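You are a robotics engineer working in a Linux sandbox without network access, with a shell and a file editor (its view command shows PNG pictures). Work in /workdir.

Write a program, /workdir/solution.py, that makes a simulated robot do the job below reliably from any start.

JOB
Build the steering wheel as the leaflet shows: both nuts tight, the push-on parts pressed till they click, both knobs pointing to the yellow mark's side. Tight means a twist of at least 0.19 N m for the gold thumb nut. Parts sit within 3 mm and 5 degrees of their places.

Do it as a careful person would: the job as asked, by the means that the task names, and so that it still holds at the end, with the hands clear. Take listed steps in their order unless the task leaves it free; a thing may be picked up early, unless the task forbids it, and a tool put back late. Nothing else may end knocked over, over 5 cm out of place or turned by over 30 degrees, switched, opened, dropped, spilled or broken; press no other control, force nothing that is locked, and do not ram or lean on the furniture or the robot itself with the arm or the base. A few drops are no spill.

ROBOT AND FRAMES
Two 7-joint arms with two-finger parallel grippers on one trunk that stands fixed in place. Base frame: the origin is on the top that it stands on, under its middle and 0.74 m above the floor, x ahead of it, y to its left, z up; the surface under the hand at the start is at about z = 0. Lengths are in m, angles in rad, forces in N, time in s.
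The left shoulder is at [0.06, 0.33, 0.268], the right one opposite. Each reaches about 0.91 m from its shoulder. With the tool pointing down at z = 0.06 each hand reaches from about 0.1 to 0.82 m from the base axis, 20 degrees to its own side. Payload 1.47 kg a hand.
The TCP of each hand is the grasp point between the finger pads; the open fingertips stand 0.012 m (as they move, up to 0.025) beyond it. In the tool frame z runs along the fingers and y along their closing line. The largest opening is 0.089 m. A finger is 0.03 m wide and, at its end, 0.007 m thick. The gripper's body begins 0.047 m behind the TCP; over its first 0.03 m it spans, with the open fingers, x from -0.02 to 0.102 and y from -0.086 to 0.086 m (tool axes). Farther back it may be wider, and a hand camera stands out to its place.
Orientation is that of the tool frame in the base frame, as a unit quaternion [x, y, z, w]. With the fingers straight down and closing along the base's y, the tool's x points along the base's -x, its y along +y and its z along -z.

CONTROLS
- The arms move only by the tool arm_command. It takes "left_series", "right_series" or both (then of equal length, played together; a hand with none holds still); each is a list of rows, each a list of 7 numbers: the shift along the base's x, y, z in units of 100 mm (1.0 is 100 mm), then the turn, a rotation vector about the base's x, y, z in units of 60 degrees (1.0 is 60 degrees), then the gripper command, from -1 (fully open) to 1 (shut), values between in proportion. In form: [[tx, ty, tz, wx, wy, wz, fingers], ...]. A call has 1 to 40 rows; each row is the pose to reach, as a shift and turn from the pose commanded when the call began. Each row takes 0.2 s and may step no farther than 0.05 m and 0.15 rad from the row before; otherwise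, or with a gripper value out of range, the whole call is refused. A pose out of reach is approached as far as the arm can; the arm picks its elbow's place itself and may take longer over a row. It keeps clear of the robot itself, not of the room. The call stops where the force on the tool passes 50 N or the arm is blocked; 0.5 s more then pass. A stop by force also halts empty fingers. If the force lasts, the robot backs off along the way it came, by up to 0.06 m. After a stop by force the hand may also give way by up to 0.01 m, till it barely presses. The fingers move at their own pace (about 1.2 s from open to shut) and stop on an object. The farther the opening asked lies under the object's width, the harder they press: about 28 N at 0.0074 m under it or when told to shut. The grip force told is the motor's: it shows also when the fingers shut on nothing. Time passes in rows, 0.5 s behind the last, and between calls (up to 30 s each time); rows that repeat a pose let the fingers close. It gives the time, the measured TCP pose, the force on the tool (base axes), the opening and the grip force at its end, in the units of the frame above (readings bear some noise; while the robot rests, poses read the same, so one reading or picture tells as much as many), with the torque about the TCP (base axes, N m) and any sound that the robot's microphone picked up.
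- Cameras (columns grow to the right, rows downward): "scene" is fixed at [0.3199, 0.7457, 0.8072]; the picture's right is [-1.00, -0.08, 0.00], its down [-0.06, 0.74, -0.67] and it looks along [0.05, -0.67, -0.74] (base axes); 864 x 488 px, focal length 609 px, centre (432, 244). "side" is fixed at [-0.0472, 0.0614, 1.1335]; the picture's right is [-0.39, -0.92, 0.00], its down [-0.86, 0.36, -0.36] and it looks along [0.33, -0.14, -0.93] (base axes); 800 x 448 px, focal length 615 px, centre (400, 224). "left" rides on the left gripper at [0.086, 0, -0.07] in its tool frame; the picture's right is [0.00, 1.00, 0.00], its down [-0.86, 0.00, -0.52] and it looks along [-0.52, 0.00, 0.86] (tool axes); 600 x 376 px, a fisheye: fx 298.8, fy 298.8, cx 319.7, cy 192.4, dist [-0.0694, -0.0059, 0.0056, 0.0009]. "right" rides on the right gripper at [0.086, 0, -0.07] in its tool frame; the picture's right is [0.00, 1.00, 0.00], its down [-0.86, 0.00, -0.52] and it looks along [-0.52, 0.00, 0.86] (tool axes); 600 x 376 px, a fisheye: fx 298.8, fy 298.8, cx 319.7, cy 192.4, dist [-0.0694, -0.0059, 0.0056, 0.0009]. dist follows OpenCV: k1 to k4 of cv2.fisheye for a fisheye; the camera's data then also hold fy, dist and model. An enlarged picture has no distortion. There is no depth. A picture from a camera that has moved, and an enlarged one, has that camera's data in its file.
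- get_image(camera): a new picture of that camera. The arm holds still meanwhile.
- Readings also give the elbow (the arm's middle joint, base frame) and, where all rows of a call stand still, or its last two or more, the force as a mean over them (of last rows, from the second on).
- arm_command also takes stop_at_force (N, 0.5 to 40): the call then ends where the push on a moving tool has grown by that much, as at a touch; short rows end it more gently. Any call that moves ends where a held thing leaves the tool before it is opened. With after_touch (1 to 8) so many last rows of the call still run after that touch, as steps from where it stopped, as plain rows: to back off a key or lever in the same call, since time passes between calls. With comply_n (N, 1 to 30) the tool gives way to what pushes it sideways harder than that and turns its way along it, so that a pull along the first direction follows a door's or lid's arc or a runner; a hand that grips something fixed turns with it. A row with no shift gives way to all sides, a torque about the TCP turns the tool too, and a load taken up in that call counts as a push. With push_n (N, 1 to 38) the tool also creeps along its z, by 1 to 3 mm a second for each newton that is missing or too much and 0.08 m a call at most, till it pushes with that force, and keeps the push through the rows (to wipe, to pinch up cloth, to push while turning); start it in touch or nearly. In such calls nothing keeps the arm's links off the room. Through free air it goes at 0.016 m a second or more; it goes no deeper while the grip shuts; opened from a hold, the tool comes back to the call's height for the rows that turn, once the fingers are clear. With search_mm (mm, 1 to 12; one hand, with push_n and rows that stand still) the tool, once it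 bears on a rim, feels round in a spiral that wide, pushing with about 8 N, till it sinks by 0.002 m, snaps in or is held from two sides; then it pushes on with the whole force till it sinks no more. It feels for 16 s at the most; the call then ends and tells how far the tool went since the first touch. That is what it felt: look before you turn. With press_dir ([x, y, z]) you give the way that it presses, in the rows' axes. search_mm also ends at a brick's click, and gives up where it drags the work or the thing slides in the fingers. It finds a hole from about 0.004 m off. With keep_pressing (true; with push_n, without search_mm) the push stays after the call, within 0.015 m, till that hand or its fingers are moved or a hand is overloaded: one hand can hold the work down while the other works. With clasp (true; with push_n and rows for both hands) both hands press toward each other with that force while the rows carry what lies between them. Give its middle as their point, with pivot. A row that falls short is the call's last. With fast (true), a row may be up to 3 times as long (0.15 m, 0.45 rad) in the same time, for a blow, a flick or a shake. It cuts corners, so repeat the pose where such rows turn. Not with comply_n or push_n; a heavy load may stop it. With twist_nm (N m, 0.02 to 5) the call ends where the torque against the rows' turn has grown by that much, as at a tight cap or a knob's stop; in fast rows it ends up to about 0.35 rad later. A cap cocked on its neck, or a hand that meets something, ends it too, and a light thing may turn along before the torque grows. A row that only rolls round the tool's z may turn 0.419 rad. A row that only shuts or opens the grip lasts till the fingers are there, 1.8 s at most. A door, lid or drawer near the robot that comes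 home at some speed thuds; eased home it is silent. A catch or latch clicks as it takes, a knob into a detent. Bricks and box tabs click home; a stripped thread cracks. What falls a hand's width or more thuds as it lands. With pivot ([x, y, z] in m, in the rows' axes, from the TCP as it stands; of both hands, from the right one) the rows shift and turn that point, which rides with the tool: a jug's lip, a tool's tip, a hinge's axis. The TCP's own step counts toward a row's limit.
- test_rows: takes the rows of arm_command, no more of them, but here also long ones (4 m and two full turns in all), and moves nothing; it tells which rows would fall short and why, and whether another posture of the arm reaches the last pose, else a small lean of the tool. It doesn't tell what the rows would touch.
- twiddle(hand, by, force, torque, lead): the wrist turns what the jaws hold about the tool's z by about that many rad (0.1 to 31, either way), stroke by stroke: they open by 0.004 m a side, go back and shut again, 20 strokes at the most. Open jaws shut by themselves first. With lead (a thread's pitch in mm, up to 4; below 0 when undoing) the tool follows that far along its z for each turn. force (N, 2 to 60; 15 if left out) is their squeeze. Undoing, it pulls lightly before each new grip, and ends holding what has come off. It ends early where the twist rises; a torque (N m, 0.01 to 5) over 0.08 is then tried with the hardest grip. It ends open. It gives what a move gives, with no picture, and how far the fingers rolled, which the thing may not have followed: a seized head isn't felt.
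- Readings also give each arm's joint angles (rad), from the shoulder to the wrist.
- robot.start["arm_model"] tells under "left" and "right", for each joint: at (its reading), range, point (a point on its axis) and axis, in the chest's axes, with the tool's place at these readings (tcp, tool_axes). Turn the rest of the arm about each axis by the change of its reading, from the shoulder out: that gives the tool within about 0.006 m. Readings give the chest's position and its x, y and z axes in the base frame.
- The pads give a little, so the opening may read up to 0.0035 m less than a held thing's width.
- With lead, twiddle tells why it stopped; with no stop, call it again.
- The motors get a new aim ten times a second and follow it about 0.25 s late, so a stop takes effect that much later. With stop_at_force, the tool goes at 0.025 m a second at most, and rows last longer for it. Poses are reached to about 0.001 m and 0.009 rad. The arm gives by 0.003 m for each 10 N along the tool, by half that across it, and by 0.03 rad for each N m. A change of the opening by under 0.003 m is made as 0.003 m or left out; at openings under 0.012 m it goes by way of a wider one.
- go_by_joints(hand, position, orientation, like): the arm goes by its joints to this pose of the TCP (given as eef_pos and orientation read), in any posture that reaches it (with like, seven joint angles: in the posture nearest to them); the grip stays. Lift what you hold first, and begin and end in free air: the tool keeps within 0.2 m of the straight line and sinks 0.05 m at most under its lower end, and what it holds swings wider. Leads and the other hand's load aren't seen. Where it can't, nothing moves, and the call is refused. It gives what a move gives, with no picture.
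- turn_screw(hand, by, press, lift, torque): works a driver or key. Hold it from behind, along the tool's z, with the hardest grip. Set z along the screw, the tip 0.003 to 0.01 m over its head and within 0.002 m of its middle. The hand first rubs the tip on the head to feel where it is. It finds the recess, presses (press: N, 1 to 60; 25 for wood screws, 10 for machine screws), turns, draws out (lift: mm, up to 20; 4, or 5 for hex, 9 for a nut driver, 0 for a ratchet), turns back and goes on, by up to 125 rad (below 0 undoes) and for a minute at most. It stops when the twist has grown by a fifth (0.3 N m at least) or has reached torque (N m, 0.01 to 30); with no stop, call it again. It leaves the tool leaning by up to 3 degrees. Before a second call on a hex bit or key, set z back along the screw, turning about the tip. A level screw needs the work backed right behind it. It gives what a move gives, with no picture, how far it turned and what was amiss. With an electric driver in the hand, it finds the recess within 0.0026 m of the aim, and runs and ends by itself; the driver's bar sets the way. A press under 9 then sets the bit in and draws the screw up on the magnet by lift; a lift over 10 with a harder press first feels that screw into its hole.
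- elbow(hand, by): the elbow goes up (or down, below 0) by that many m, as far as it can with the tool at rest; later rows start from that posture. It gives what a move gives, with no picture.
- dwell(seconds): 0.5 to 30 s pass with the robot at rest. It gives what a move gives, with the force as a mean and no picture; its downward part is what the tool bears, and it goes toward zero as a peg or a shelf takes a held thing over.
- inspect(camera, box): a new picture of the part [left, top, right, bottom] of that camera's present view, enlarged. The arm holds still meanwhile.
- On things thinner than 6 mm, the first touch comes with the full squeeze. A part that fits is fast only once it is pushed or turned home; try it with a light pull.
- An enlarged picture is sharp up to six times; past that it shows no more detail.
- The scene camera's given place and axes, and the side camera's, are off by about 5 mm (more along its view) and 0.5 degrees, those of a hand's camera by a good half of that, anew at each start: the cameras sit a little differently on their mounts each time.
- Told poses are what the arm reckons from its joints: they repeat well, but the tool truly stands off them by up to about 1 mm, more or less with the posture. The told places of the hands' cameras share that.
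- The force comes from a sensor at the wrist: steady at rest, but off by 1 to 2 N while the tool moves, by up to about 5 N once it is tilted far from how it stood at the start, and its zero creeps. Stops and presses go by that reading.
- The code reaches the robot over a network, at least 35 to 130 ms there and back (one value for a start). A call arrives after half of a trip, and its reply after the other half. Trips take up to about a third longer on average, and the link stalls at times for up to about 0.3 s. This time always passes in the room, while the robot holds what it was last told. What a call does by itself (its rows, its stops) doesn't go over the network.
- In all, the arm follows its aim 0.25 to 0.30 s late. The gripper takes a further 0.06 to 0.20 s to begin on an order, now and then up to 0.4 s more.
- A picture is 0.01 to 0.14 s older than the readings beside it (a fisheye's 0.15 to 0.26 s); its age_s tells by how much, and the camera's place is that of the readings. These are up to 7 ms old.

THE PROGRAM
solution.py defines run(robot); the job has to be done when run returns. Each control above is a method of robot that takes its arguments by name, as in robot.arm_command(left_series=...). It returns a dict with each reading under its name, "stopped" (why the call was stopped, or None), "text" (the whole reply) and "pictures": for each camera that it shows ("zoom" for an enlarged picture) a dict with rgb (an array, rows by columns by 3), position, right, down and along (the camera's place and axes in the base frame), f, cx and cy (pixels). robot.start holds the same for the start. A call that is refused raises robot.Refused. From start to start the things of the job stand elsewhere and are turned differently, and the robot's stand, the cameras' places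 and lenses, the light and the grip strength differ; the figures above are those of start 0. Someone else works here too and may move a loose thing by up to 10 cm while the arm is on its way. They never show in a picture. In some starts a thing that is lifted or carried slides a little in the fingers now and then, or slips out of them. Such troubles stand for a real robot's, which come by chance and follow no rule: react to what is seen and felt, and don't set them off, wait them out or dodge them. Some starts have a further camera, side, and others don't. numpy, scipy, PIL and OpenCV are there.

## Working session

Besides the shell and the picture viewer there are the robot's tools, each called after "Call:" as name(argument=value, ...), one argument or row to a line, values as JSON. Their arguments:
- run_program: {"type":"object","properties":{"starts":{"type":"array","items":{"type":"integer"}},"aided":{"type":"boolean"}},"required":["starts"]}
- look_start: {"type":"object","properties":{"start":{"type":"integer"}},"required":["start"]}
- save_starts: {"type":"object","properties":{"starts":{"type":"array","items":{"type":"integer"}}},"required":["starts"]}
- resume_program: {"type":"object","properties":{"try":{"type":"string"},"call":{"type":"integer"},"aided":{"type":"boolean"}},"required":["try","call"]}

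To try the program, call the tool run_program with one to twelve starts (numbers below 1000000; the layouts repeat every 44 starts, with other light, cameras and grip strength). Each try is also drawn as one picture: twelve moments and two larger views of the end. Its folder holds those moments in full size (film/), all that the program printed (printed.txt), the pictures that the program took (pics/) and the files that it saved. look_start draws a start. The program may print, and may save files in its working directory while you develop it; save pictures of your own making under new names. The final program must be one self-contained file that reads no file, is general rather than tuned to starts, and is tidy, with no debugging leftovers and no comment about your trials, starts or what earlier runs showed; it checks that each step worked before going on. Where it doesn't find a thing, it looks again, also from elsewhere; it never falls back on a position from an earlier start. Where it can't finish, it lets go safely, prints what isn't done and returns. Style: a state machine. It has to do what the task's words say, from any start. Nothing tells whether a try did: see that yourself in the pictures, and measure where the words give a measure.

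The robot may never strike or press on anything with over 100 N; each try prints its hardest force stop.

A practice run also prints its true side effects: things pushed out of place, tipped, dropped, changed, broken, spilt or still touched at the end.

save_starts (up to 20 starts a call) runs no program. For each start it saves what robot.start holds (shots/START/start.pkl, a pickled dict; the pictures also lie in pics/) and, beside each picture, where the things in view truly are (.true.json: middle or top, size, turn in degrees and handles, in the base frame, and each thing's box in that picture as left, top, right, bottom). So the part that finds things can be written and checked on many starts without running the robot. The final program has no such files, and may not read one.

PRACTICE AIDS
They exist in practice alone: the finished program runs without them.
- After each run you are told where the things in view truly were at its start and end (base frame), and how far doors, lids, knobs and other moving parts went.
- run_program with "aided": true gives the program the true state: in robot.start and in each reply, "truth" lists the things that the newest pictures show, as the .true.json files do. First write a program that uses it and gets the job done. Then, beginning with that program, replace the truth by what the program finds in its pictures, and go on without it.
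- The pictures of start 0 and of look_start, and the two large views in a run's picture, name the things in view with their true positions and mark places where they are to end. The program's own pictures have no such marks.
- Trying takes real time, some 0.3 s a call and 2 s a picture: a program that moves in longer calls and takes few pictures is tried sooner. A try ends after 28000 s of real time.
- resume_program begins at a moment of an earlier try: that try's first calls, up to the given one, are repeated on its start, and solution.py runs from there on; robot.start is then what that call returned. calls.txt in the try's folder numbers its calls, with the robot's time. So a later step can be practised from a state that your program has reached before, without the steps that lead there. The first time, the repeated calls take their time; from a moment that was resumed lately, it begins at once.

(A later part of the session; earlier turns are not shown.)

```bash
cd /workdir && cat src/50_arm.py src/55_world.py src/65_scout.py
```

```text
# ---------------------------------------------------------------- the arms

WIDEST = 0.0888
ROW_TURN = 0.14
BRISK, CAREFUL, GENTLE, CREEP = 0.045, 0.03, 0.012, 0.002


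class Dropped(Exception):
    """The held part has left the fingers."""


class Blocked(Exception):
    """A move met something, fell short or has no free way."""


class Chain:
    """An arm's kinematics. Postures are sought with the elbow up, in the upright plane through the shoulder."""

    def __init__(self, start, side, tool):
        model, chest = start['arm_model'][side], np.array(start['chest axes'])
        self.zero, self.limits, self.tool = np.array(model['at']), np.array(model['range']), tool
        self.axes = np.array([unit(axis) for axis in np.array(model['axis']) @ chest])
        self.points = np.array(model['point']) @ chest + start['chest position']
        self.shoulder = self.points[0]

    def frames(self, joints):
        """The tool's pose, and each joint's axis and a point on it."""
        turning, shift, axes, points = np.eye(3), np.zeros(3), [], []
        for axis, point, angle in zip(self.axes, self.points, joints - self.zero):
            axes.append(turning @ axis)
            points.append(turning @ point + shift)
            turning = turning @ rot(axis * angle)
            shift = points[-1] - turning @ point
        return make_pose(shift, turning) @ self.tool, np.array(axes), np.array(points)

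    def solve(self, pose, seed=None):
        """The joint angles for a pose, near the seed if there is one; None where they don't keep within the limits."""
        wrist = pose[:3, 3] - 0.25 * pose[:3, 2] - self.shoulder
        if norm(wrist) > 0.75:
            return None
        roll = wrap(tool_angles(pose)[0] - heading(wrist) - np.pi) * np.sign(self.axes[6, 2])
        joints = np.array([heading(wrist) * np.sign(self.axes[0, 2]), 0, 0, 2, 0, 1.2, roll] if seed is None else seed)
        free = [0, 1, 3, 4, 5, 6]
        for _ in range(25):
            tool, axes, points = self.frames(joints)
            error = np.concatenate([(pose - tool)[:3, 3], 0.3 * cv2.Rodrigues(pose[:3, :3] @ tool[:3, :3].T)[0][:, 0]])
            if norm(error) < 1e-4:
                joints[6] = wrap(joints[6])
                return joints if self.leeway(joints) > 0 else None
            slopes = np.hstack([np.cross(axes, tool[:3, 3] - points), 0.3 * axes])[free].T
            step = np.linalg.solve(slopes.T @ slopes + 1e-4 * np.eye(6), slopes.T @ error)
            joints[free] += step * min(1, 0.6 / abs(step).max())
        return None

    def leeway(self, joints):
        """How far the joints are from their limits and from the stretched arm, less a margin."""
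        room = np.minimum(joints - self.limits[:, 0], self.limits[:, 1] - joints) - (0.2, 0.1, 0, 0.02, 0.2, 0.1, 0.1)
        return min(room.min(), joints[3] - 0.72)

    def balls(self, joints, whole=False):
        """Balls round the wrist and the forearm; if whole, round the upper arm and the hand too."""
        tool, axes, points = self.frames(joints)
        wrist, flange, back = points[4], points[6], -tool[:3, 2]
        forearm = axes[4] * np.sign(axes[4] @ (points[3] - wrist))
        balls = [(*(wrist + forearm * run), 0.055) for run in np.arange(0, 0.35, 0.055)]
        balls += [(*(flange + back * run), 0.048) for run in (0.03, 0.07, 0.11)]
        if whole:
            balls += [(*point, 0.065) for point in np.linspace(points[1], points[3], 5)]
            balls += [(*apply(tool, point), 0.075) for point in ((0, 0.02, -0.04), (0, -0.02, -0.04), (0.05, 0, -0.1))]
        return np.array(balls)


class Arm:
    """One arm with its gripper and camera. Both arms share the robot's latest readings."""

    def __init__(self, robot, readings, side):
        self.robot, self.readings, self.side = robot, readings, side
        self.aim, self.opening = self.pose, self.gap
        self.chain = Chain(robot.start, side, self.pose)
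        self.lens = View(robot.start['pictures'][side], blockers=[self.hand]).carried(inverse(self.pose))
        self.eye_error, self.table_hue, self.load = np.zeros(3), None, None
        self.sounds, self.at_rest = set(), True

    @property
    def pose(self):
        axes = Rotation.from_quat(self.readings[f'{self.side}_orientation']).as_matrix()
        return make_pose(self.readings[f'{self.side}_eef_pos'], axes)

    @property
    def gap(self):
        return self.readings[f'{self.side}_finger_gap']

    @property
    def joints(self):
        return np.array(self.readings[f'{self.side}_joint angles'])

    @property
    def hand(self):
        return Body(hand_model(self.gap), self.pose)

    @property
    def held(self):
        """The load, which is kept in the tool frame, as it stands in the base frame."""
        return self.load.at(self.pose @ self.load.pose)

    def call(self, control, **arguments):
        reply = getattr(self.robot, control)(**arguments)
        self.readings.update(reply)
        self.sounds.update(word for word in ('snap', 'thud') if word in reply['text'].partition('heard:')[2])
        self.at_rest = control == 'dwell'
        return reply

    def rows(self, poses):
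        fingers = np.clip(1 - 2 * self.opening / WIDEST, -1, 1)
        rows = [(*(pose - self.aim)[:3, 3] * 10, *rotvec(pose[:3, :3] @ self.aim[:3, :3].T) / (60 * DEG), fingers)
                for pose in poses]
        return {f'{self.side}_series': np.array(rows).tolist()}

    def reaches(self, poses):
        return 'every row is in reach' in self.robot.test_rows(**self.rows(poses))['text']

    def conclude(self, reply, goal, by_feel=False):
        """Takes stock after a move. Unless it went by feel, it has to have arrived."""
        miss = max(norm((self.pose - goal)[:3, 3]), 0.1 * angle_between(self.pose, goal))
        self.aim = self.pose if reply['stopped'] or miss > 2 * MM else goal
        if self.load and (self.gap < 6 * MM or 'left the tool' in (reply['stopped'] or '')):
            raise Dropped
        if not by_feel and (reply['stopped'] or miss > 14 * MM):
            raise Blocked

    def command(self, poses, **feel):
        reply = self.call('arm_command', **self.rows(poses), **feel)
        self.conclude(reply, self.pose if 'push_n' in feel else poses[-1], bool(feel))
        return reply

    def follow(self, poses, step=BRISK, **feel):
        """Goes through the poses along straight lines, in rows no longer than step."""
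        rows, last = [], self.aim
        for pose in poses:
            count = int(max(norm((pose - last)[:3, 3]) / step, angle_between(last, pose) / ROW_TURN)) + 1
            rows += [between(last, pose, (row + 1) / count) for row in range(count)]
            last = pose
        while True:
            count = len(list(itertools.takewhile(lambda row: angle_between(self.aim, row) < 3, rows[:40])))
            reply, rows = self.command(rows[:count], **feel), rows[count:]
            if not rows or reply['stopped']:
                return reply

    def move(self, pose, step=BRISK):
        if not np.allclose(pose, self.aim, atol=2e-4):
            self.follow([pose], step)

    def rise(self, height, step=CAREFUL):
        self.move(moved(self.aim, Z * height), step)

    def touch(self, pose, force=3, step=CREEP):
        """Goes toward the pose until it meets something; tells whether it did."""
        return bool(self.follow([pose], step, stop_at_force=force)['stopped'])

    def push(self, force, slant=0.0, **feel):
        """Presses down. The arm yields outward under a load, which a slant toward its shoulder makes up for."""
        outward = unit((self.aim[:3, 3] - self.chain.shoulder) * (1, 1, 0))
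        return self.command([self.aim] * 3, push_n=force, press_dir=(-Z - slant * outward).tolist(), **feel)

    def shove(self, height, count=1):
        """A step up or down from a touch or a press, which leaves the arm short of its aim."""
        reply = self.call('arm_command', **self.rows([moved(self.aim, Z * height)] * count))
        self.conclude(reply, self.pose, by_feel=True)

    def withdraw(self, height):
        top = moved(self.pose, Z * height)
        self.shove(0.03)
        self.move(at_height(self.aim, max(top[2, 3], self.aim[2, 3])), CAREFUL)

    def grip(self, opening):
        if abs(opening - self.opening) > 1 * MM:
            self.opening = opening
            self.command([self.aim])

    def release(self, spare=6 * MM):
        self.load = None
        self.grip(min(self.gap + spare, WIDEST))

    def swing(self, joints):
        """Goes by the joints to this posture."""
        pose = self.chain.frames(joints)[0]
        reply = self.call('go_by_joints', hand=self.side, position=pose[:3, 3].tolist(), like=joints.tolist(),
                          orientation=Rotation.from_matrix(pose[:3, :3]).as_quat().tolist())
        self.conclude(reply, pose)

    def twiddle(self, **arguments):
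        self.load = None
        reply = self.call('twiddle', hand=self.side, **arguments)
        self.aim, self.opening = self.pose, self.gap
        return reply

    def view(self, picture):
        return View(picture, self.pose[:3, :3] @ self.eye_error, [self.hand], self.table_hue)

    def come_to_rest(self):
        """Waits out the age of a picture, so that it shows the present pose."""
        if not self.at_rest:
            self.conclude(self.call('dwell', seconds=0.5), self.aim, by_feel=True)

    def look(self):
        self.come_to_rest()
        return self.view(self.robot.get_image(camera=self.side)['pictures'][self.side])

    def zoom(self, point, radius):
        """An enlarged picture of what lies within the radius round the point."""
        self.come_to_rest()
        lens = self.lens.carried(self.pose)
        half = int(np.clip(radius * lens.scale(point), 50, lens.size.min() // 2))
        middle = np.clip(lens.project(point), half, lens.size - half).astype(int)
        box = [*(middle - half).tolist(), *(middle + half).tolist()]
        return self.view(self.robot.inspect(camera=self.side, box=box)['pictures']['zoom'])

    def calibrate(self):
        """Measures how the camera really sits on its mount, from where it shows the open fingers."""
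        self.grip(0.055)
        view = self.zoom(apply(self.pose, Z * 0.008), 0.07)
        view.blockers = []
        hand = Body(hand_model(self.gap + 1 * MM), self.pose)
        match = fit(view, hand, doubts(4, 4, 0.01, 0.01), 5 * MM, axes=self.pose[:3, :3])
        if match.holds(0.4, 0.2):
            self.eye_error -= apply(inverse(self.pose), match.body.pose[:3, 3])


# ---------------------------------------------------------------- what is known of the room

@dataclass(eq=False)
class Part:
    kind: Kind
    body: Body = None           # None while it isn't known where it lies
    seat: tuple = None          # set once it is fast on the wheel
    failed: list = field(default_factory=list)      # grasps that didn't work, as poses of the tool


@functools.lru_cache(maxsize=None)
def hand_balls(millimetres):
    """The gripper's skin at an opening, as balls in the tool frame: bare at the fingers, padded behind them."""
    skin = hand_model(millimetres * MM).skin
    return np.c_[skin, np.where(skin[:, 2] > -0.03, 0, 4 * MM)]


def placed(balls, pose):
    return np.c_[apply(pose, balls[:, :3]), balls[:, 3]]


class World:
    def __init__(self):
        self.parts = [Part(kind) for kind in KINDS for _ in kind.seats]
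        self.stand = Body(STAND, np.eye(4))
        self.wheel = self.leaflet = self.walls = self.extent = None
        self.bare = np.zeros(FLOOR.shape[:2], bool)

    def seat_pose(self, kind, seat, turn=0.0):
        return self.wheel.pose @ make_pose(np.array([*seat, kind.foot]) * MM, rot(Z * turn))

    def place_wheel(self, pose):
        """Sets the wheel flat on the table, in line with a pose of its own or of a plate on it."""
        self.wheel = Body(WHEEL, make_pose(pose[:3, 3] * (1, 1, 0), rot(Z * heading(pose[:3, 0]))))

    def table_frame(self):
        """The wheel's pose, turned so that its y points away from the robot."""
        return moved(self.wheel.pose, turn=Z * HALF * (self.wheel.pose[:3, 1] @ self.wheel.pose[:3, 3] < 0))

    def carrier(self, kind):
        """The body that bears the kind's seats, and those that stand on it."""
        base = FACE_KIND if kind.foot > FACE_KIND.foot else BOARD_KIND if BOARD_KIND.foot < kind.foot < FACE_KIND.foot else None
        bodies = self.assembly()
        carrier = next(body for body in bodies if body.model is (base.model if base else WHEEL))
        return carrier, [body for body in bodies if body is not carrier]

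    def fixtures(self):
        return [body for body in (self.wheel, self.leaflet, self.stand) if body]

    def missing(self, kind):
        return [part for part in self.parts if part.kind is kind and not part.body and not part.seat]

    def assembly(self):
        mounted = [Body(part.kind.model, self.seat_pose(part.kind, part.seat)) for part in self.parts if part.seat]
        return [self.wheel, *mounted] if self.wheel else []

    def bodies(self, without=None):
        """All that is known to stand on the table."""
        loose = [part.body for part in self.parts if part.body and part is not without]
        return [*self.assembly(), *loose, self.stand] + [self.leaflet] * bool(self.leaflet)

    def obstacles(self, without=None):
        return self.bodies(without) + [self.walls] * bool(self.walls)

    def add_table(self, bare):
        """Widens the known table top, which lies square to the wheel. Walls may stand behind it and near its ends."""
        self.bare |= bare
        if self.wheel:
            frame = self.table_frame()
            cells = apply(inverse(frame), np.c_[FLOOR[self.bare], np.zeros(self.bare.sum())])
            low, high = np.percentile(cells[:, :2], [0.1, 99.9], axis=0)
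            self.extent = (inverse(frame), low, high)
            left, right, back = (low[0] - 0.13) / MM, (high[0] + 0.13) / MM, high[1] / MM
            self.walls = Body(Model(block(None, 0, back + 200, 3000, 400, 0, 2000),
                                    *[block(None, x, 0, 400, 3000, 0, 2000) for x in (left - 200, right + 200)]), frame)

    def on_table(self, points, margin=0.0):
        frame, low, high = self.extent
        local = apply(frame, points)[..., :2]
        return ((local > low + margin) & (local < high - margin)).all(-1)


# ---------------------------------------------------------------- looking round

WHEEL_TINT = (-0.76, 0.19, 0.02)
ON_TABLE = doubts(20, 0.05, 0.05, 8)
SPOTS = np.pad(FLOOR[::10, ::10].reshape(-1, 2), ((0, 0), (0, 1)))


def shows_mark(view, wheel):
    """Whether the yellow mark is seen on the side where the wheel is believed to have it."""
    points = apply(wheel.pose, np.array([(0, 68, 47), (-22, 68, 47), (22, 68, 47)]) * MM)
    pixels = view.project(points)
    colours = logs(sample(view.rgb, pixels[None])[0])
    return view.shows(pixels).all() and ((colours[0] - colours[1:]) @ LOOKS['yellow']).min() > 1.2


class Scout:
    """Finds the wheel, the leaflet and the loose parts with the hand cameras."""

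    def __init__(self, world, planner):
        self.world, self.planner, self.leaflet_evidence = world, planner, 0.0
        self.lost = None            # the kind of a part that has gone astray; it may lie anyhow, also on the wheel

    def search(self, done, arms, weights, most):
        """Looks from where the arms are, then from wherever most of the unseen weight shows, until done tells so."""
        weights, used = weights.copy(), set()
        for count in range(most):
            if done():
                break
            try:
                arm = arms[count] if count < len(arms) else self.go_and_see(weights, used)
                weights *= np.where(self.in_sight(arm, arm.pose), 0.15, 1)
                self.examine(arm)
            except (Blocked, arms[0].robot.Refused):
                continue
        return done()

    def viewpoints(self, arm):
        """Poses to look from; they keep close to the shoulder until it is known what stands on the table."""
        radii = (0.25, 0.4, 0.55) if self.world.leaflet else (0.25,)
        for radius, bearing, yaw in itertools.product(radii, np.arange(-120, 121, 30) * DEG, np.array([90, 180, 270]) * DEG):
            place = arm.chain.shoulder + rot(Z * bearing) @ X * radius
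            if place[0] > 0 and (not self.world.walls or self.world.walls.distance(place) > 0.15):
                yield at_height(make_pose(place, tool_axes(bearing + yaw, 20 * DEG)), 0.36)

    def in_sight(self, arm, pose):
        """Which spots of the table the arm's camera shows well from this pose."""
        lens, points = arm.lens.carried(pose), SPOTS + Z * 0.01
        seen = lens.shows(lens.project(points), 25) & (norm((points - lens.eye)[:, :2]) < 1.1 * lens.eye[2])
        seen[seen] = ~lens.hidden(points[seen], self.world.fixtures())
        return seen

    def go_and_see(self, weights, used):
        if self.world.extent:
            weights = weights * np.where(self.world.on_table(SPOTS), 1, 0.3 * self.world.on_table(SPOTS, -0.12))
        options = [(weights[self.in_sight(arm, pose)].sum() / (1 + apart(arm.pose, pose) + 0.1 * angle_between(arm.pose, pose)),
                    arm, pose) for arm in self.planner.arms for pose in self.viewpoints(arm) if pose.tobytes() not in used]
        for _, arm, pose in sorted(options, key=lambda option: -option[0])[:20]:
            used.add(pose.tobytes())
            if arm.chain.solve(pose) is not None and self.planner.travel(arm, pose):
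                return arm
        raise Blocked

    def examine(self, arm):
        """Takes a wide picture, and enlarged ones of whatever in it may be a missing thing."""
        world, idle = self.world, self.planner.other(arm)
        view = arm.look()
        view.blockers += [world.stand, self.planner.arm_body(idle, idle.joints)]
        if not world.wheel:
            self.find_wheel(arm, Plan(view, 46 * MM))
        if world.wheel:
            self.find_leaflet(view)
            plan = Plan(view, covered=world.fixtures())
            arm.table_hue = plan.table_hue
            world.add_table(plan.bare)
            self.find_parts(arm, plan)
            in_full_view = view.shows(view.project(world.wheel.middle), 90) and norm(view.eye - world.wheel.middle) < 0.5
            if self.lost and world.missing(self.lost) and in_full_view:
                self.find_on_wheel(arm, self.lost)

    def find_wheel(self, arm, plan):
        for _, place in plan.leads(WHEEL_TINT, 0.07, WHEEL.span, count=2):
            rough = settle(plan.view, Body(WHEEL, make_pose(place * (1, 1, 0))), 0.06, HALF, [], ON_TABLE)
            if rough.holds(0.5, 0.7):
                view = arm.zoom(rough.body.middle, WHEEL.span)
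                match = fit(view, rough.body, ON_TABLE, 6 * MM)
                if match.holds(0.5, 0.7) and shows_mark(view, match.body):
                    return self.world.place_wheel(match.body.pose)

    def find_leaflet(self, view):
        """The leaflet leans behind the wheel; the view that shows most of it tells where."""
        guess = Body(LEAFLET, self.world.table_frame() @ make_pose(Y * 0.18, rot(X * LEAFLET_SLOPE)))
        match = settle(view, guess, 0.16, 15 * DEG, [self.world.wheel], ON_TABLE)
        if match.holds(0.5, 0.4) and match.evidence > self.leaflet_evidence:
            self.world.leaflet, self.leaflet_evidence = match.body, match.evidence

    def find_parts(self, arm, plan):
        """Seeks the missing parts on the table, the large ones first."""
        world = self.world
        for kind in sorted(KINDS, key=lambda kind: -kind.model.span):
            known = [part.body for part in world.parts if part.body] + world.assembly()[1:]
            span, reach = kind.model.span, max(0.7 * kind.model.span, 0.018)
            known = [body for body in known if kind is not self.lost or body.model.span < 2 * span]
            for _, place in plan.leads(kind.tint, kind.blob * MM, span, known) if world.missing(kind) else ():
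                if world.missing(kind) and world.on_table(place, 0.01):
                    view = arm.zoom(place, span + reach)
                    sought = (view, kind, place * (1, 1, 0), reach, world.bodies())
                    self.take_note(view, kind, recognise(*sought) if kind is self.lost else foremost(rests(*sought)))

    def find_on_wheel(self, arm, kind):
        """Seeks a part that has fallen on the wheel, patch by patch."""
        world, reach = self.world, max(0.7 * kind.model.span, 0.025)
        view = arm.zoom(apply(world.wheel.pose, Z * 0.06), WHEEL.span + 0.02)
        across, along = (np.linspace(-half, half, int(1.4 * half / reach) + 2) for half in (0.13, 0.07))
        patches = [[match for match in rests(view, kind, place, reach, []) if hue_fits(view, kind, match.body)]
                   for place in apply(world.wheel.pose, list(itertools.product(across, along, [0.06])))]
        patches = sorted(filter(None, patches), key=lambda matches: -foremost(matches).evidence)[:8]
        for match in sorted([askew(view, matches, world.bodies()) for matches in patches], key=lambda match: -match.evidence):
            self.take_note(view, kind, match)

    def take_note(self, view, kind, match):
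        """Notes a missing part, if the match is sound, lies clear of all that is known and fits no like part better."""
        world, body = self.world, match.body
        if not (world.missing(kind) and match.holds(0.6, 0.55) and hue_fits(view, kind, body)):
            return
        if min(other.distance(body.middle) for other in world.bodies() if other is not world.leaflet) < -1 * MM:
            return
        rivals = [rival for rival in KINDS if rival is not kind and 0.7 < rival.model.span / kind.model.span < 1.4
                  and hue_fits(view, rival, body)]
        if all(foremost(rests(view, rival, body.footing, 5 * MM, world.bodies())).evidence < match.evidence for rival in rivals):
            world.missing(kind)[0].body = body
```

```bash
cd /workdir && cat src/60_planner.py
```

```text
# ---------------------------------------------------------------- planning

HOVER = 0.09                # a hand looks at a part from this far above its grasp
PAD = 14.8 * MM             # half a finger's width
LEAST_ROOM = 1 * MM
BERTH = 0.06                # the arms keep this far from each other
EASY = 5                    # a part is moved elsewhere first if mounting it from where it lies costs more
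IDLE_COST = 4               # of moving a tipped part without turning it


@dataclass
class Grasp:
    """How one arm takes a part, and where it lets go of it: on its seat, or on a free spot of the table."""
    arm: Arm
    grip: np.ndarray        # the tool in the part's frame
    width: float            # of the part between the fingers
    opening: float
    goal: np.ndarray        # the tool where it lets go
    turn: float             # the part's turn on its seat; None on the table
    cost: float


def grip_pose(pinch, closing, swing, slide, depth):
    """The tool in the part's frame, swung about its closing line, with the fingertips at depth past the pinch."""
    axes = tool_axes(closing - np.pi / 2, swing)
    return make_pose(np.array(pinch.middle) * MM + axes @ (slide, 0, depth - fingertip(pinch.width * MM)), axes)


def closings(part):
    """The headings, in the part's frame, of the closing lines that can be used on it as it lies."""
    pinch, up = part.kind.pinch, part.body.pose[2, :3]
    if pinch.closing is None and abs(up[2]) > 0.95:
        return np.arange(0, FULL, 15 * DEG)
    first = heading(up) + np.pi / 2 if pinch.closing is None else pinch.closing
    return np.array([first, first + HALF])


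def fit_pad(kind, closing, swing, floors):
    """The slide and depth at which swung fingers cover most of the pinch, and how deep it then lies inside the pads.
    A floor is a direction in the part's frame in which the table will lie, with the room to leave above it."""
    pinch, axes = kind.pinch, tool_axes(closing - np.pi / 2, swing)
    middle, level = np.array(pinch.middle) * MM, tool_axes(closing - np.pi / 2)
    slides, depths = np.arange(-12, 13, 2) * MM, np.full(13, 8 * MM)
    for down, room in floors:
        floor = middle[2] - (pinch.ledge + 2) * MM if pinch.ledge else ((kind.model.corners - middle) @ down).max() - room
        across, sideways, along = down @ axes
        corner = slides * across + PAD * abs(across) + (pinch.width / 2 + 14) * MM * abs(sideways)
        depths = np.minimum(depths, (floor - corner) / along)
    grid = np.linspace(-MM, MM, 7)
    patch = np.array([(u * pinch.patch[0], 0, v * pinch.patch[1]) for u in grid for v in grid]) @ level.T @ axes
    inside = np.minimum(PAD - abs(patch[:, 0] - slides[:, None]), depths[:, None] - patch[:, 2])
    best = (np.clip(inside, 0, 5 * MM).mean(1) - 1e-3 * abs(slides)).argmax()
    return slides[best], depths[best], inside[best].max()


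def endings(kind, level, lies):
    """The tilts about the closing line at which a part that lies at this tilt may be let go, each with a cost.
    It need not be turned all the way to its next rest, for it falls onto that by itself."""
    if abs(lies) < 40 * DEG:
        return [(0, 0.0)]
    across, height = np.ptp(kind.model.corners @ level, axis=0)[::2]
    if abs(lies) < 135 * DEG:
        short = np.sign(lies) * 0.5 * np.arctan2(across, height)
        return [(0, 0.0), (0.3, short / 2), (0.7, short)]
    short = 0.5 * np.arctan2(height, across)
    return [(cost, side * (np.pi / 2 + share * short)) for side in (-1, 1)
            for cost, share in ((0, 0), (0.3, 1), (0.9, 1.6))]


def leaning_grips(part):
    """The ways to take a part and lay it down upright, or nearer to that: the cost, the grip, the width between
    the fingers and the tool's last lean. Where it lies on other things, there are shallow grips too."""
    kind, down = part.kind, -part.body.pose[2, :3]
    rooms = np.array([2, 6, 10, 14] if part.body.footing[2] > 3 * MM and not kind.pinch.ledge else [2]) * MM
    for closing, room in itertools.product(closings(part), rooms):
        level = tool_axes(closing - np.pi / 2)
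        lies = np.arctan2(down @ level[:, 0], down @ level[:, 2])
        for extra, ends in endings(kind, level, lies) if abs(down @ level[:, 1]) < 0.6 else ():
            floors = [(down, room), (tool_axes(closing - np.pi / 2, ends)[:, 2], -1 * MM)]
            turn = wrap(lies - ends)
            for lean in (np.arange(-35, 61, 5) if abs(turn) > 40 * DEG else np.arange(-30, 61, 15)) * DEG:
                if -36 * DEG < lean + turn < 61 * DEG:
                    slide, depth, bite = fit_pad(kind, closing, lies + lean, floors)
                    cost = extra + 300 * max(7 * MM - bite, 0) + 0.5 * max(abs(lean), abs(lean + turn)) + 30 * (room - rooms[0])
                    if bite > 2.5 * MM:
                        yield cost, grip_pose(kind.pinch, closing, lies + lean, slide, depth), kind.pinch.width * MM, lean + turn


def moving_grips(part):
    """The same for a part that is only moved. It is taken as a box that stands upright: across any side that fits
    between the fingers, and anywhere along it."""
    body, extra = part.body, IDLE_COST * (part.body.tilt > 40 * DEG)
    along = max(body.pose[:3, :3].T[::-1], key=lambda axis: round(norm(axis[:2]), 1))
    for yaw in heading(along) + np.array([0, HALF / 2]):
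        frame = make_pose(body.footing, rot(Z * yaw))
        width, length, height = np.ptp(apply(inverse(frame) @ body.pose, body.model.corners), axis=0) / MM
        box = Model(block(None, 0, 0, width, length, 0, height))
        for offset in [0, *[side * run for run in np.arange(15, length / 2 - 10, 15) for side in (-1, 1)]] * int(width < 62):
            pinch = Pinch((0, offset, height / 2), width, (min(length / 2 - 3, 12), height / 2 - 1), (), 0)
            for cost, grip, _, lean in leaning_grips(Part(replace(part.kind, model=box, pinch=pinch), Body(box, frame))):
                yield extra + cost + 0.3 + 0.03 * abs(offset), inverse(body.pose) @ frame @ grip, width * MM, lean


def crowding(room):
    return 2 * (1 - np.clip(room / AMPLE, 0, 1)) ** 3


@dataclass
class Station:
    """A pose that a hand can come straight down to: its cost, the opening to come with and the joints above it."""
    cost: float
    opening: float
    joints: np.ndarray


class Planner:
    def __init__(self, world, arms):
        self.world, self.arms = world, arms

    def other(self, arm):
        return self.arms[1 - self.arms.index(arm)]

    @staticmethod
    def arm_body(arm, joints, margin=0.0):
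        balls = (arm.chain.balls(joints, whole=True) + (0, 0, 0, margin)) / MM
        return Body(Model(*[block(None, x, y, 2 * r, 2 * r, z - r, z + r, r) for x, y, z, r in balls]), np.eye(4))

    def parking(self, arm):
        """Where an idle arm waits: raised, and swung outward as far as the room allows."""
        for swing, radius in itertools.product(np.sign(arm.chain.shoulder[1]) * np.arange(60, -16, -15) * DEG, (0.38, 0.25)):
            pose = at_height(make_pose(arm.chain.shoulder + rot(Z * swing) @ X * radius, tool_axes(swing + HALF)), 0.48)
            if self.world.walls and self.world.walls.distance(pose[:3, 3]) > 0.15:
                break
        return pose

    def surroundings(self, part):
        """For each arm, all that it must keep clear of while it handles the part."""
        parked = {arm: self.arm_body(arm, arm.chain.solve(self.parking(arm)), BERTH) for arm in self.arms}
        return {arm: self.world.obstacles(part) + [parked[self.other(arm)]] for arm in self.arms}

    # Single poses

    def station(self, arm, pose, openings, obstacles):
        low = arm.chain.solve(pose)
        if low is None:
            return None
        near, rated = [body for body in obstacles if body.distance(pose[:3, 3]) < 0.25], []
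        for opening in openings:
            balls = placed(hand_balls(round(opening / MM)), pose)
            room = min(AMPLE, (balls[:, 2] - balls[:, 3])[balls[:, 3] > 0].min())
            for height, body in itertools.product((0, 0.03, 0.06, HOVER), near):
                if room >= LEAST_ROOM and (not height or body.model.span > 0.1):
                    room = min(room, body.clearance(balls[::3 if height else 1] + (0, 0, height, 0)))
            if room >= LEAST_ROOM:
                rated.append((crowding(room) + 40 * (openings[0] - opening), opening))
            if room > 6 * MM:
                break
        high = arm.chain.solve(moved(pose, Z * HOVER), low) if rated else None
        if high is None or abs(high - low).max() > 1:
            return None
        limb = np.vstack([arm.chain.balls(low), arm.chain.balls(high)])
        room = min(body.clearance(limb) for body in obstacles if body.model.span > 0.1)
        strain = max(0, 0.4 - min(arm.chain.leeway(low), arm.chain.leeway(high)))
        strain += max(0, max(abs(low[6]), abs(high[6])) - 2.4)
        strain += 40 * max(0, 0.28 - norm(pose[:2, 3] - self.other(arm).chain.shoulder[:2]))
        return Station(min(rated)[0] + crowding(room) + 2 * strain, min(rated)[1], high) if room >= LEAST_ROOM else None

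    def pickup(self, arm, part, grip, width, obstacles):
        pose = part.body.pose @ grip
        found = self.station(arm, pose, width + np.array([16, 10, 6]) * MM, obstacles)
        if found:
            found.cost += 2.5 * sum(apart(pose, tried) < 0.03 and angle_between(pose, tried) < 25 * DEG
                                    for tried in part.failed)
        return found

    # Whole moves

    def mounting(self, part, seat, obstacles, arms):
        """The best way to take the part as it lies and set it on its seat with the tool upright, or None."""
        kind, pinch, best = part.kind, part.kind.pinch, None
        if part.body.tilt > 40 * DEG:
            return None
        slides = [0, -8 * MM, 8 * MM] if kind.fastening == 'press' else [0]
        styles = [(100 * abs(slide) + 0.5 * rank, slide, tip, arm)
                  for slide in slides for rank, tip in enumerate(pinch.tips) for arm in arms]
        styles = [(extra + sum(norm(point[:2] - arm.chain.shoulder[:2]) for point in (part.body.middle, self.world.wheel.middle)),
                   slide, tip, arm) for extra, slide, tip, arm in styles]
        for extra, slide, tip, arm in sorted(styles, key=lambda style: style[0]):
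            if best and best.cost < extra + 0.6:
                break
            arrivals = {}
            for closing in closings(part):
                grip = grip_pose(pinch, closing, 0, slide, (pinch.middle[2] - tip) * MM)
                start = self.pickup(arm, part, grip, pinch.width * MM, obstacles[arm])
                turns = np.arange(0, FULL, kind.period) if kind.period else np.arange(0, FULL, 30 * DEG) - closing
                for turn in turns if start else ():
                    key, goal = round((closing + turn) / DEG) % 360, self.world.seat_pose(kind, seat, turn) @ grip
                    if key not in arrivals:
                        arrivals[key] = self.station(arm, goal, [(pinch.width + 5) * MM], obstacles[arm])
                    end = arrivals[key]
                    cost = end and extra + start.cost + end.cost + 0.1 * abs(end.joints - start.joints).max()
                    if end and (not best or cost < best.cost):
                        best = Grasp(arm, grip, pinch.width * MM, start.opening, goal, turn, cost)
        return best

    def shifting(self, part, seat, obstacles, arms, grips, foresight):
        """A way to lay the part down elsewhere, by one of these grips, so that it can be taken better; or None.
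        Foresight is the number of further moves that are checked."""
        starts = []
        for (cost, grip, width, lean), arm in itertools.product(sorted(grips, key=lambda option: option[0]), arms):
            if len(starts) > 5 and cost > min(start[0] for start in starts):
                break
            start = self.pickup(arm, part, grip, width, obstacles[arm])
            if start:
                cost += start.cost + norm(part.body.middle[:2] - arm.chain.shoulder[:2])
                starts.append((cost, arm, grip, width, start.opening, lean))
        for cost, arm, grip, width, opening, lean in sorted(starts, key=lambda start: start[0])[:8]:
            for body in self.landings(arm, part, grip, width, lean, obstacles[arm]):
                laid = Part(part.kind, self.fallen(part.kind, body))
                if not foresight or self.workable(laid, seat, obstacles, arm, foresight - 1):
                    return Grasp(arm, grip, width, opening, body.pose @ grip, None, cost)
        return None

    def workable(self, part, seat, obstacles, arm, foresight):
        """Whether the arm could with ease mount the part as it lies or, if it is tipped, turn it."""
        if part.body.tilt < 40 * DEG:
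            way = self.mounting(part, seat, obstacles, [arm])
        else:
            way = self.shifting(part, seat, obstacles, [arm], leaning_grips(part), foresight)
        return way and way.cost < (EASY if way.turn is not None else IDLE_COST)

    @staticmethod
    def fallen(kind, body):
        """The part on the table in the rest that is nearest to how it is turned."""
        up = body.pose[2, :3]
        sides = [rot(rest)[2] for rest in kind.rests]
        if kind.pinch.closing is None and norm(up[:2]) > 0.1:
            sides.append(unit(up * (1, 1, 0)))
        side = body.pose[:3, :3] @ max(sides, key=lambda side: side @ up)
        tipping = np.cross(side, Z)
        tipping *= np.arccos(np.clip(side[2], -1, 1)) / (norm(tipping) + 1e-12)
        return body.at(kind.model.resting(rot(tipping) @ body.pose[:3, :3], body.middle * (1, 1, 0)))

    def putting_back(self, arm, part):
        """A way to lay the load on the table as it is held, or None."""
        grip, held = inverse(arm.load.pose), Part(part.kind, arm.held)
        body = next(self.landings(arm, held, grip, arm.gap, tool_angles(arm.pose)[1], self.surroundings(part)[arm]), None)
        return body and Grasp(arm, grip, arm.gap, arm.gap, body.pose @ grip, None, 0.0)

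    def landings(self, arm, part, grip, width, lean, obstacles):
        """The part as it would stand on free spots of the table, held at this lean; the handiest first."""
        model, yaw = part.kind.model, tool_angles(part.body.pose @ grip)[0]
        points = np.pad(FLOOR[::10, ::10].reshape(-1, 2), ((0, 0), (0, 1)))
        reach = norm(points[:, :2] - arm.chain.shoulder[:2])
        points = points[(reach > 0.27) & (reach < 0.56) & self.world.on_table(points, 0.07 + model.span)]
        room = np.min([body.distance(points + Z * 0.01) for body in obstacles], 0) - model.span
        costs = np.where(room > 0.02, norm(points - part.body.middle) + 6 * np.maximum(0.08 - room, 0), np.inf)
        for _ in range(6):
            if costs.min(initial=np.inf) == np.inf:
                return
            spot, choices = points[costs.argmin()], []
            costs[norm(points - spot) < 0.06] = np.inf
            for turn in np.arange(-HALF, HALF, 30 * DEG):
                body = Body(model, model.resting(tool_axes(yaw + turn, lean) @ grip[:3, :3].T, spot))
                found = self.station(arm, body.pose @ grip, [width + 12 * MM], obstacles)
                if found:
                    choices.append((found.cost + 0.15 * abs(turn), body))
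            yield from (body for _, body in sorted(choices, key=lambda choice: choice[0])[:3])

    def best(self, part, seat):
        obstacles = self.surroundings(part)
        direct = self.mounting(part, seat, obstacles, self.arms)
        if direct and direct.cost < EASY:
            return direct
        grips, foresight = [*leaning_grips(part), *moving_grips(part)], int(part.body.footing[2] < 3 * MM)
        return (self.shifting(part, seat, obstacles, self.arms, grips, foresight) or direct
                or self.shifting(part, seat, obstacles, self.arms, grips, 0))

    # Ways through the air

    def in_transit(self, arm, part, berth):
        """The hand and its load as balls in the tool frame, and all that they must keep clear of."""
        balls, idle = hand_balls(round(arm.gap / MM))[::3], self.other(arm)
        if arm.load:
            skin = apply(arm.load.pose, arm.load.model.skin)
            balls = np.vstack([balls, np.pad(skin[::1 + len(skin) // 300], ((0, 0), (0, 1)))])
        return balls, self.world.obstacles(part) + [self.arm_body(idle, idle.joints, berth)]

    @staticmethod
    def is_free(arm, joints, margin, balls, obstacles, lift=0.0):
        tool = arm.chain.frames(joints)[0]
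        hand, limb = placed(balls, tool) + (0, 0, lift, 0), arm.chain.balls(joints) + (0, 0, lift, 0)
        return hand[:, 2].min() > 0.01 + margin and all(
            body.clearance(hand) > margin and (body.model.span < 0.1 or body.clearance(limb) > 0)
            for body in obstacles if body.model.span > 0.1 or norm(body.middle - tool[:3, 3]) < 0.3)

    @staticmethod
    def sweep(first, last):
        """The postures between two by which to check the way, each with the room to keep; that is less near the ends."""
        count = int(abs((last - first) * (2, 2, 1, 2, 1, 1, 1)).max() / 0.1) + 2
        return [(first + (last - first) * step / count, min(3 * step - 2, 3 * (count - step) - 2, 10) * MM)
                for step in range(1, count)]

    @staticmethod
    def drawn_in(arm, pose):
        """A pose on the way to or from this one, at an easy reach and with the tool upright."""
        outward = (pose[:3, 3] - arm.chain.shoulder) * (1, 1, 0)
        yaw = heading(outward) + HALF + np.clip(wrap(tool_angles(pose)[0] - heading(outward) - HALF), -2.4, 2.4)
        return at_height(make_pose(arm.chain.shoulder + 0.24 * unit(outward), tool_axes(yaw)), max(pose[2, 3], 0.16))

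    def lookout(self, arm, point):
        """A pose from which the arm's camera looks down on what lies round the point."""
        outward = (point - arm.chain.shoulder) * (1, 1, 0)
        place = arm.chain.shoulder + unit(outward) * np.clip(norm(outward) - 0.08, 0.25, 0.55)
        return at_height(make_pose(place, tool_axes(heading(outward) + HALF, 10 * DEG)), 0.3)

    def travel(self, arm, goal, part=None):
        """Takes the hand through the air to the goal, and tells whether there was a way."""
        if norm((arm.aim - goal)[:3, 3]) < 0.01 and angle_between(arm.aim, goal) < 10 * DEG:
            arm.move(goal)
            return True
        for height, postures in itertools.islice(self.routes(arm, goal, part), 6):
            try:
                arm.move(at_height(arm.aim, max(arm.aim[2, 3], height)), CAREFUL)
                for joints in postures:
                    arm.swing(joints)
            except arm.robot.Refused:
                continue
            arm.move(goal, CAREFUL)
            return True
        return False

    def routes(self, arm, goal, part):
        """Ways from the arm's place to over the goal: a height to rise to, and the postures to swing through from there."""
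        for berth, detours in itertools.product((BERTH, 0), ((), (0,), (1,), (0, 1))):
            balls, obstacles = self.in_transit(arm, part, berth)
            for height in (0.08, 0.14, 0.19, 0.26, 0.36):
                ends = [at_height(pose, max(pose[2, 3], height)) for pose in (arm.aim, goal)]
                joints = [arm.joints if height <= arm.aim[2, 3] else arm.chain.solve(ends[0], arm.joints)]
                joints += [arm.chain.solve(pose) for pose in [*[self.drawn_in(arm, ends[end]) for end in detours], ends[1]]]
                legs = list(zip(joints, joints[1:]))
                if all(posture is not None for posture in joints) and all(
                        self.is_free(arm, *step, balls, obstacles) for leg in legs for step in self.sweep(*leg)):
                    yield height, [posture for leg in legs for posture in self.stages(arm, *leg)]

    def stages(self, arm, first, last):
        """The postures at which a swing has to stop, so that the tool keeps near to a straight line between them."""
        places = np.array([arm.chain.frames(joints)[0][:3, 3] for joints in np.linspace(first, last, 7)])
        stray = norm(places - np.linspace(places[0], places[-1], 7)).max()
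        if stray < 0.12 and places[:, 2].min() > places[[0, -1], 2].min() - 0.03:
            return [last]
        return self.stages(arm, first, (first + last) / 2) + self.stages(arm, (first + last) / 2, last)

    def low_route(self, arm, goal, part):
        """Poses that carry a load to the goal no higher than is needed; None where it takes a swing of the joints."""
        balls, obstacles = self.in_transit(arm, part, BERTH / 2)
        ends = [arm.chain.solve(arm.aim, arm.joints), arm.chain.solve(goal)]
        if ends[0] is None or ends[1] is None:
            return None
        poses, heights = [arm.aim], [0]
        for joints, margin in self.sweep(*ends):
            poses.append(arm.chain.frames(joints)[0])
            levels = np.arange(min(arm.aim[2, 3], goal[2, 3]), 0.2, 0.012)
            heights.append(next((z for z in levels if self.is_free(arm, joints, margin, balls, obstacles, z - poses[-1][2, 3])), None))
            if heights[-1] is None:
                return None
        poses, heights = poses + [goal], np.array(heights + [0])
        heights = np.max([heights, np.roll(heights, 1), np.roll(heights, -1)], 0)
        heights[[0, -1]] = np.maximum(heights[[0, -1]], (arm.aim[2, 3], goal[2, 3]))
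        runs = np.cumsum([0] + [apart(*pair) + 0.03 * angle_between(*pair) for pair in zip(poses, poses[1:])])
        heights = (heights - 1.5 * abs(runs[:, None] - runs)).max(1)
        return [at_height(pose, height) for pose, height in zip(poses, heights)] + [goal]
```

```bash
cd /workdir && cat src/90_dev.py x/drops.py x/quick.py seq.py lg.sh rp.py ih.py ed.py
```

```text
# ---------------------------------------------------------------- development hook
import pickle as _pk, time as _tm, os as _os, traceback as _tb
np.set_printoptions(suppress=True, linewidth=220, precision=1)
DEV = dict(stop=None, log=None, n=0, job=None, truth={}, t0=_tm.time(), depth=0)
_NAMES = {'circuit board':'board','light bar':'light bar','display':'display','face plate':'face','thumb nut':'nut','orange knob':'orange','purple knob':'purple','red cap':'red button','yellow cap':'yellow','green cap':'green button','blue cap':'blue','hand grip':'grip'}
_MODELS = {id(k.model): k.name for k in KINDS}; _MODELS.update({id(WHEEL): 'wheel', id(LEAFLET): 'leaflet', id(STAND): 'stand'})
_NAMES.update(wheel='wheel', leaflet='leaflet')
def _p(*a):
    if DEV['log'] is None: DEV['log'] = open('log.txt', 'w')
    print(*a, file=DEV['log'], flush=True)
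def _tr(name, near):
    L = [t for t in DEV['truth'].get('now', []) if _NAMES.get(name, '?') in t['name']]
    return min(L, key=lambda t: norm(np.array(t['centre']) - near)) if L else None
def _vs(body):
    name = _MODELS.get(id(body.model), 'other'); c = body.middle
    if name == 'wheel': c = apply(body.pose, (0, .002, .044))
    if name == 'leaflet': c = apply(body.pose, (0, .162, 0))
    s = f'{name} {c*1e3} y{heading(body.pose[:3,0])/DEG:.1f} t{body.tilt/DEG:.1f}'
    t = _tr(name, c)
    if t: s += f" ERR {(c-t['centre'])*1e3} y{wrap(heading(body.pose[:3,0])-t['yaw']*DEG)/DEG:.1f} T{t['tilt']}"
    return s
def _pack(b): return (_MODELS.get(id(b.model)) or b.model, b.pose)
class _Robot:
    def __init__(s, r): s.r = r; s.start = r.start; s.Refused = r.Refused
    def __getattr__(s, name):
        def f(**k):
            DEV['n'] += 1
            try: r = getattr(s.r, name)(**k)
            except s.r.Refused as e: DEV['n'] -= 1; _p('    REFUSED', name, e); raise
            if 'truth' in r: DEV['truth']['now'] = r['truth']
            if name in ('get_image', 'inspect'):
                for p in r['pictures'].values(): p['call'] = DEV['n']
                return r
            if name == 'test_rows':
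                if 'every row' not in r['text']: _p('    test', r['text'][:250])
                return r
            if name == 'dwell': return r
            if name == 'twiddle': _p('    keys', [a for a in r if not a.startswith(('left', 'right'))])
            h = k.get('hand') or ('left' if 'left_series' in k else 'right')
            P = make_pose(r[h+'_eef_pos'], Rotation.from_quat(r[h+'_orientation']).as_matrix()); y, l = tool_angles(P)
            x = [z[:150] for z in r['text'].split('\n') if not z.startswith(('left_', 'right_', 'clock', 'chest', 'stops so far', 'left joints', 'right joints'))]
            o = {a: b for a, b in k.items() if a in ('push_n', 'search_mm', 'stop_at_force', 'twist_nm')}
            _p(f"    {DEV['n']} t{r['clock']:.0f} {name[:4]}{len(k.get(h+'_series', []))} {h[0]} {P[:3,3]*1e3} y{y/DEG:.1f} l{l/DEG:.1f} g{r[h+'_finger_gap']*1e3:.1f} F{np.array(r[h+'_force'])} q{np.array(r[h+'_joint angles'])}", o or '', *x)
            return r
        return f
def _hook():
    g = globals()
    v0 = Arm.view
    def view(self, picture):
        v = v0(self, picture); v.call = picture.get('call'); v.cam = {k: x for k, x in picture.items() if k != 'rgb'}; v.raw = picture['rgb']; return v
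    Arm.view = view
    def wrapfit(name):
        f0 = g[name]
        def f(view, *a, **k):
            DEV['depth'] += 1
            try: m = f0(view, *a, **k)
            finally: DEV['depth'] -= 1
            if DEV['depth'] == 0:
                _p(f"      {name} #{view.call} sh{m.share:.2f} su{m.support:.2f} ev{m.evidence*1e3:.0f}", _vs(m.body))
                _os.makedirs('fits', exist_ok=True); fn = f'fits/{view.call:04d}.png'
                if not _os.path.exists(fn): cv2.imwrite(fn, np.asarray(view.raw)[..., ::-1])
                pk = lambda x: _pack(x.body) if isinstance(x, Match) else _pack(x) if isinstance(x, Body) else x.name if isinstance(x, Kind) else [pk(y) for y in x] if isinstance(x, list) else x
                pk2 = lambda x: (x[0] if isinstance(x[0], str) else None, x[1]) if isinstance(x, tuple) else [pk2(y) for y in x] if isinstance(x, list) else x
                job = DEV['job']; arm = min(job.arms, key=lambda a: norm(a.pose[:3, 3] - view.eye))
                with open('fits/all.pkl', 'ab') as o:
                    _pk.dump(dict(fn=name, call=view.call, cam=view.cam, eye=view.eye, hue=view.table_hue, tool=arm.pose, gap=arm.gap, state=DEV.get('state'), args=pk2(pk(list(a))), result=pk2(pk(m.body)), truth=DEV['truth'].get('now')), o)
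            return m
        g[name] = f
    for n in ('fit', 'settle', 'locate', 'recognise', 'in_fingers', 'askew'): wrapfit(n)
    r0 = rests
    def rs(view, kind, *a):
        DEV['depth'] += 1
        try: ms = r0(view, kind, *a)
        finally: DEV['depth'] -= 1
        if DEV['depth'] == 0 and a[-1]:
            m = foremost(ms); _p(f"      rests #{view.call} sh{m.share:.2f} su{m.support:.2f} ev{m.evidence*1e3:.0f}", _vs(m.body))
        return ms
    g['rests'] = rs
    p0 = pointing
    def pt(view, knob):
        b = p0(view, knob); _p('      pointing', _vs(b)); return b
    g['pointing'] = pt
    n0 = Scout.take_note
    def tn(self, view, kind, match):
        k = len(self.world.missing(kind)); n0(self, view, kind, match)
        if len(self.world.missing(kind)) < k: _p('      NOTED', _vs(match.body))
    Scout.take_note = tn
    h0 = hue_fits
    def hf(view, kind, body):
        r = h0(view, kind, body)
        if not r and body.model is kind.model: _p('      hue fails', kind.name)
        return r
    g['hue_fits'] = hf
    b0 = Planner.best
    def best(self, part, seat):
        t = _tm.time(); w = b0(self, part, seat)
        _p('   plan', w and f"{w.arm.side} cost {w.cost:.1f} turn {w.turn} open {w.opening*1e3:.0f} from {np.array(tool_angles(part.body.pose@w.grip))/DEG} to {w.goal[:3,3]*1e3} {np.array(tool_angles(w.goal))/DEG}", f'{_tm.time()-t:.1f}s'); return w
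    Planner.best = best
    def wrapstate(st):
        f0 = getattr(Job, st.name.lower())
        def f(self):
            DEV['job'] = self; DEV['state'] = st.name
            _p(f"== {st.name} {self.part and self.kind.name} {self.seat} t{self.arm.readings['clock']:.0f} real {_tm.time()-DEV['t0']:.0f}")
            if DEV['stop'] and st is not State.FINISH:
                r = DEV['stop'](self, st)
                if r: return r
            try: r = f0(self)
            except (Blocked, Dropped) as e:
                _p('   RAISED', type(e).__name__, [f'{x.name}:{x.lineno}' for x in _tb.extract_tb(e.__traceback__)][1:]); raise
            if st is State.SURVEY:
                _p('   eye', [a.eye_error * 1e3 for a in self.arms], 'missing', [p.kind.name for p in self.world.parts if not p.body], self.world.extent and self.world.extent[1:])
            return r
        setattr(Job, st.name.lower(), f)
    for st in State:
        if st is not State.DONE: wrapstate(st)
_hook()
_run = run
def run(robot):
    DEV['t0'] = _tm.time()
    try: _run(_Robot(robot))
    except Exception:
        _p(_tb.format_exc()); print(_tb.format_exc()[-600:])

MOST_TRIES = 10
_RNG = np.random.default_rng()
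_DONE = set()
def _stop(job, st):
    if st is State.ALIGN and id(job.part) not in _DONE:
        _DONE.add(id(job.part))
        if _RNG.random() < _CHANCE:
            a = job.arm; top = 0.082 if job.kind.foot < 60 and job.kind.name != 'hand grip' else 0.098
            a.rise(max(top - a.held.footing[2], 0.002))
            toward = -(a.held.middle - job.world.wheel.middle) * (1, 1, 0) * _RNG.uniform(0, .6)
            a.move(moved(a.aim, toward + np.r_[_RNG.uniform(-.035, .035, 2), 0], Z * _RNG.uniform(-.3, .3)), CAREFUL)
            a.opening = a.gap + .015; a.command([moved(a.aim, np.r_[_RNG.uniform(-.01, .01, 2), 0])]); _p('   FORCED DROP')
            return State.DROPPED
DEV['stop'] = _stop
_f0 = Job.finish
def _finish(job):
    if job.part and not job.part.seat and job.kind.fastening != 'lay' and not job.arm.load:
        _p('   GAVE UP', job.kind.name); print('gave up', job.kind.name); job.part.seat = job.seat; job.scout.lost = None
        return State.CHOOSE
    return _f0(job)
Job.finish = _finish
_CHANCE = 0.45

MOST_TRIES = 8
import sys,re
AB=dict(SURVEY='SV',FIND='FIND',PLAN='p',APPROACH='a',GRASP='g',SET_DOWN='set',CARRY='c',ALIGN='al',INSERT='in',FASTEN='f',CHECK='ck',PRESS='pr',TURN='turn',DROPPED='DROP',BLOCKED='BLK',FINISH='FIN')
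for run in sys.argv[1:]:
    print('##',run); cur=[]; name='survey'; t0=0
    for l in open(f'runs/{run}/log.txt'):
        if l.startswith('=='):
            st=l.split()[1]; t=int(re.search(r' t(\d+) real',l)[1])
            if st=='CHOOSE': print(f' {name} {t-t0}s:',' '.join(cur)); cur=[]; t0=t; name=None
            else:
                name=name or re.match(r'== \S+ ([a-z]+ [a-z]+|display)',l)[1]
                cur.append(AB[st])
        elif 'FORCED' in l: cur.append('(forced)')
        elif 'RAISED Blocked' in l: cur.append('['+','.join(x.split(':')[0] for x in re.findall(r"'(.*?)'",l))+']')
        elif 'search_mm' in l: cur.append('S' if 'stopped' in l else 'S-')
        elif 'NOTED' in l and cur and cur[-1]!='SV':
            m=re.search(r'\[(.*?)\] y\S+ t(\S+)(?: ERR \[(.*?)\] y(\S+) T(\S+))?',l)
            cur.append('<z%.0f t%.0f'%(float(m[1].split()[2]),float(m[2]))+('/%s e%.0f'%(m[5],sum(float(x)**2 for x in m[3].split())**.5) if m[3] else '')+'>')
        elif 'plan None' in l: cur.append('NONE')
        elif 'REFUSED' in l: cur.append('REF')
        elif 'Traceback' in l: cur.append('CRASH')
        elif 'fingers rolled:' in l: cur.append('%.0f'%float(re.search(r'rolled: (\S+)',l)[1])+'T'*('rose to' in l))
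        elif 'push_n' in l and 'snap' in l: cur.append(re.search(r"push_n': (\d+)",l)[1]+'!')
        elif 'snap' in l: cur.append('!!')
    print(f' {name}:',' '.join(cur))
#!/bin/bash
# lg.sh run pattern-from [n lines] [width]
awk -v p="$2" '$0~p{f=1} f' /workdir/runs/$1/log.txt | sed -E 's/ q\[[^]]*\]//; s/ +/ /g; s/\[ /[/g; s/stopped in row [0-9]+ \([a-z]+ hand\):/STOP/; s/the force on the tool changed.*/touch/; s/; the commanded.*//; s/(left|right) joints allow[^]]*\]//; s/arm_/a/; s/stop_at_force/sf/' | head -${3:-80} | cut -c1-${4:-170}
from dev import *
import time
MOD={k.name:k.model for k in KINDS}; MOD.update(wheel=WHEEL,leaflet=LEAFLET,stand=STAND); KN={k.name:k for k in KINDS}
def recs(run):
    out=[]; f=open(f'runs/{run}/fits/all.pkl','rb')
    while True:
        try: r=pickle.load(f); r['run']=run; out.append(r)
        except EOFError: return out
def un(x):
    if isinstance(x,tuple): return Body(MOD[x[0]],x[1]) if x[0] else None
    if isinstance(x,list): return [y for y in map(un,x) if y is not None]
    return KN[x] if isinstance(x,str) else x
def rview(r):
    p=dict(r['cam'],rgb=cv2.imread(f"runs/{r['run']}/fits/{r['call']:04d}.png")[...,::-1])
    return View(p,r['eye']-np.array(p['position']),[Body(hand_model(r['gap']),r['tool'])],r['hue'])
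def redo(r): return getattr(S,r['fn'])(rview(r),*un(r['args']))
def others(r):
    a=un(r['args']); return next((x for x in a if isinstance(x,list)),[])
if __name__=='__main__':
    out=[]
    for a in sys.argv[1:]:
        run,calls=a.split(':'); R=recs(run)
        for c in map(int,calls.split(',')):
            rs=[r for r in R if r['call']==c and r['result'][0]]
            if not rs: out.append(cv2.resize(cv2.imread(glob.glob(f'runs/{run}/pics/{c:03d}_*.png')[0]),(600,600))); continue
            v=rview(rs[0]); out.append(cv2.resize(draw(v,[un(r['result']) for r in rs],others(rs[-1]),1,text=f"{run} {c} {rs[0]['state']}"),(600,600)))
    mont('v/a.png',out,min(3,len(out)))
from rp import *
out=[]
for a in sys.argv[1:]:
    run,calls=a.split(':'); R=recs(run)
    for c in map(int,calls.split(',')):
        r=[r for r in R if r['call']==c][-1]; b=un(r['result'])
        v=rview(r); im=draw(v,[b],[],2,text=None); c0=v.project(b.middle)*2; rr=int((b.model.span+.004)*v.scale(b.middle)*2)
        im=cv2.resize(cv2.getRectSubPix(im,(2*rr,2*rr),(float(c0[0]),float(c0[1]))),(450,450)); cv2.putText(im,f"{run} {c}",(4,16),0,0.5,(0,255,255),1,cv2.LINE_AA); out.append(im)
mont('v/a.png',out,4)
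def sub(p,a,b,n=1):
    import glob
    p=glob.glob(f'/workdir/src/{p}*')[0]
    s=open(p).read(); assert a in s,(p,a); assert n!=1 or s.count(a)==1,(p,a,s.count(a)); open(p,'w').write(s.replace(a,b))
def cut(p,a,b,new):
    import glob
    p=glob.glob(f'/workdir/src/{p}*')[0]
    s=open(p).read(); i=s.index(a); j=s.index(b,i) if b else len(s); open(p,'w').write(s[:i]+new+s[j:])
```

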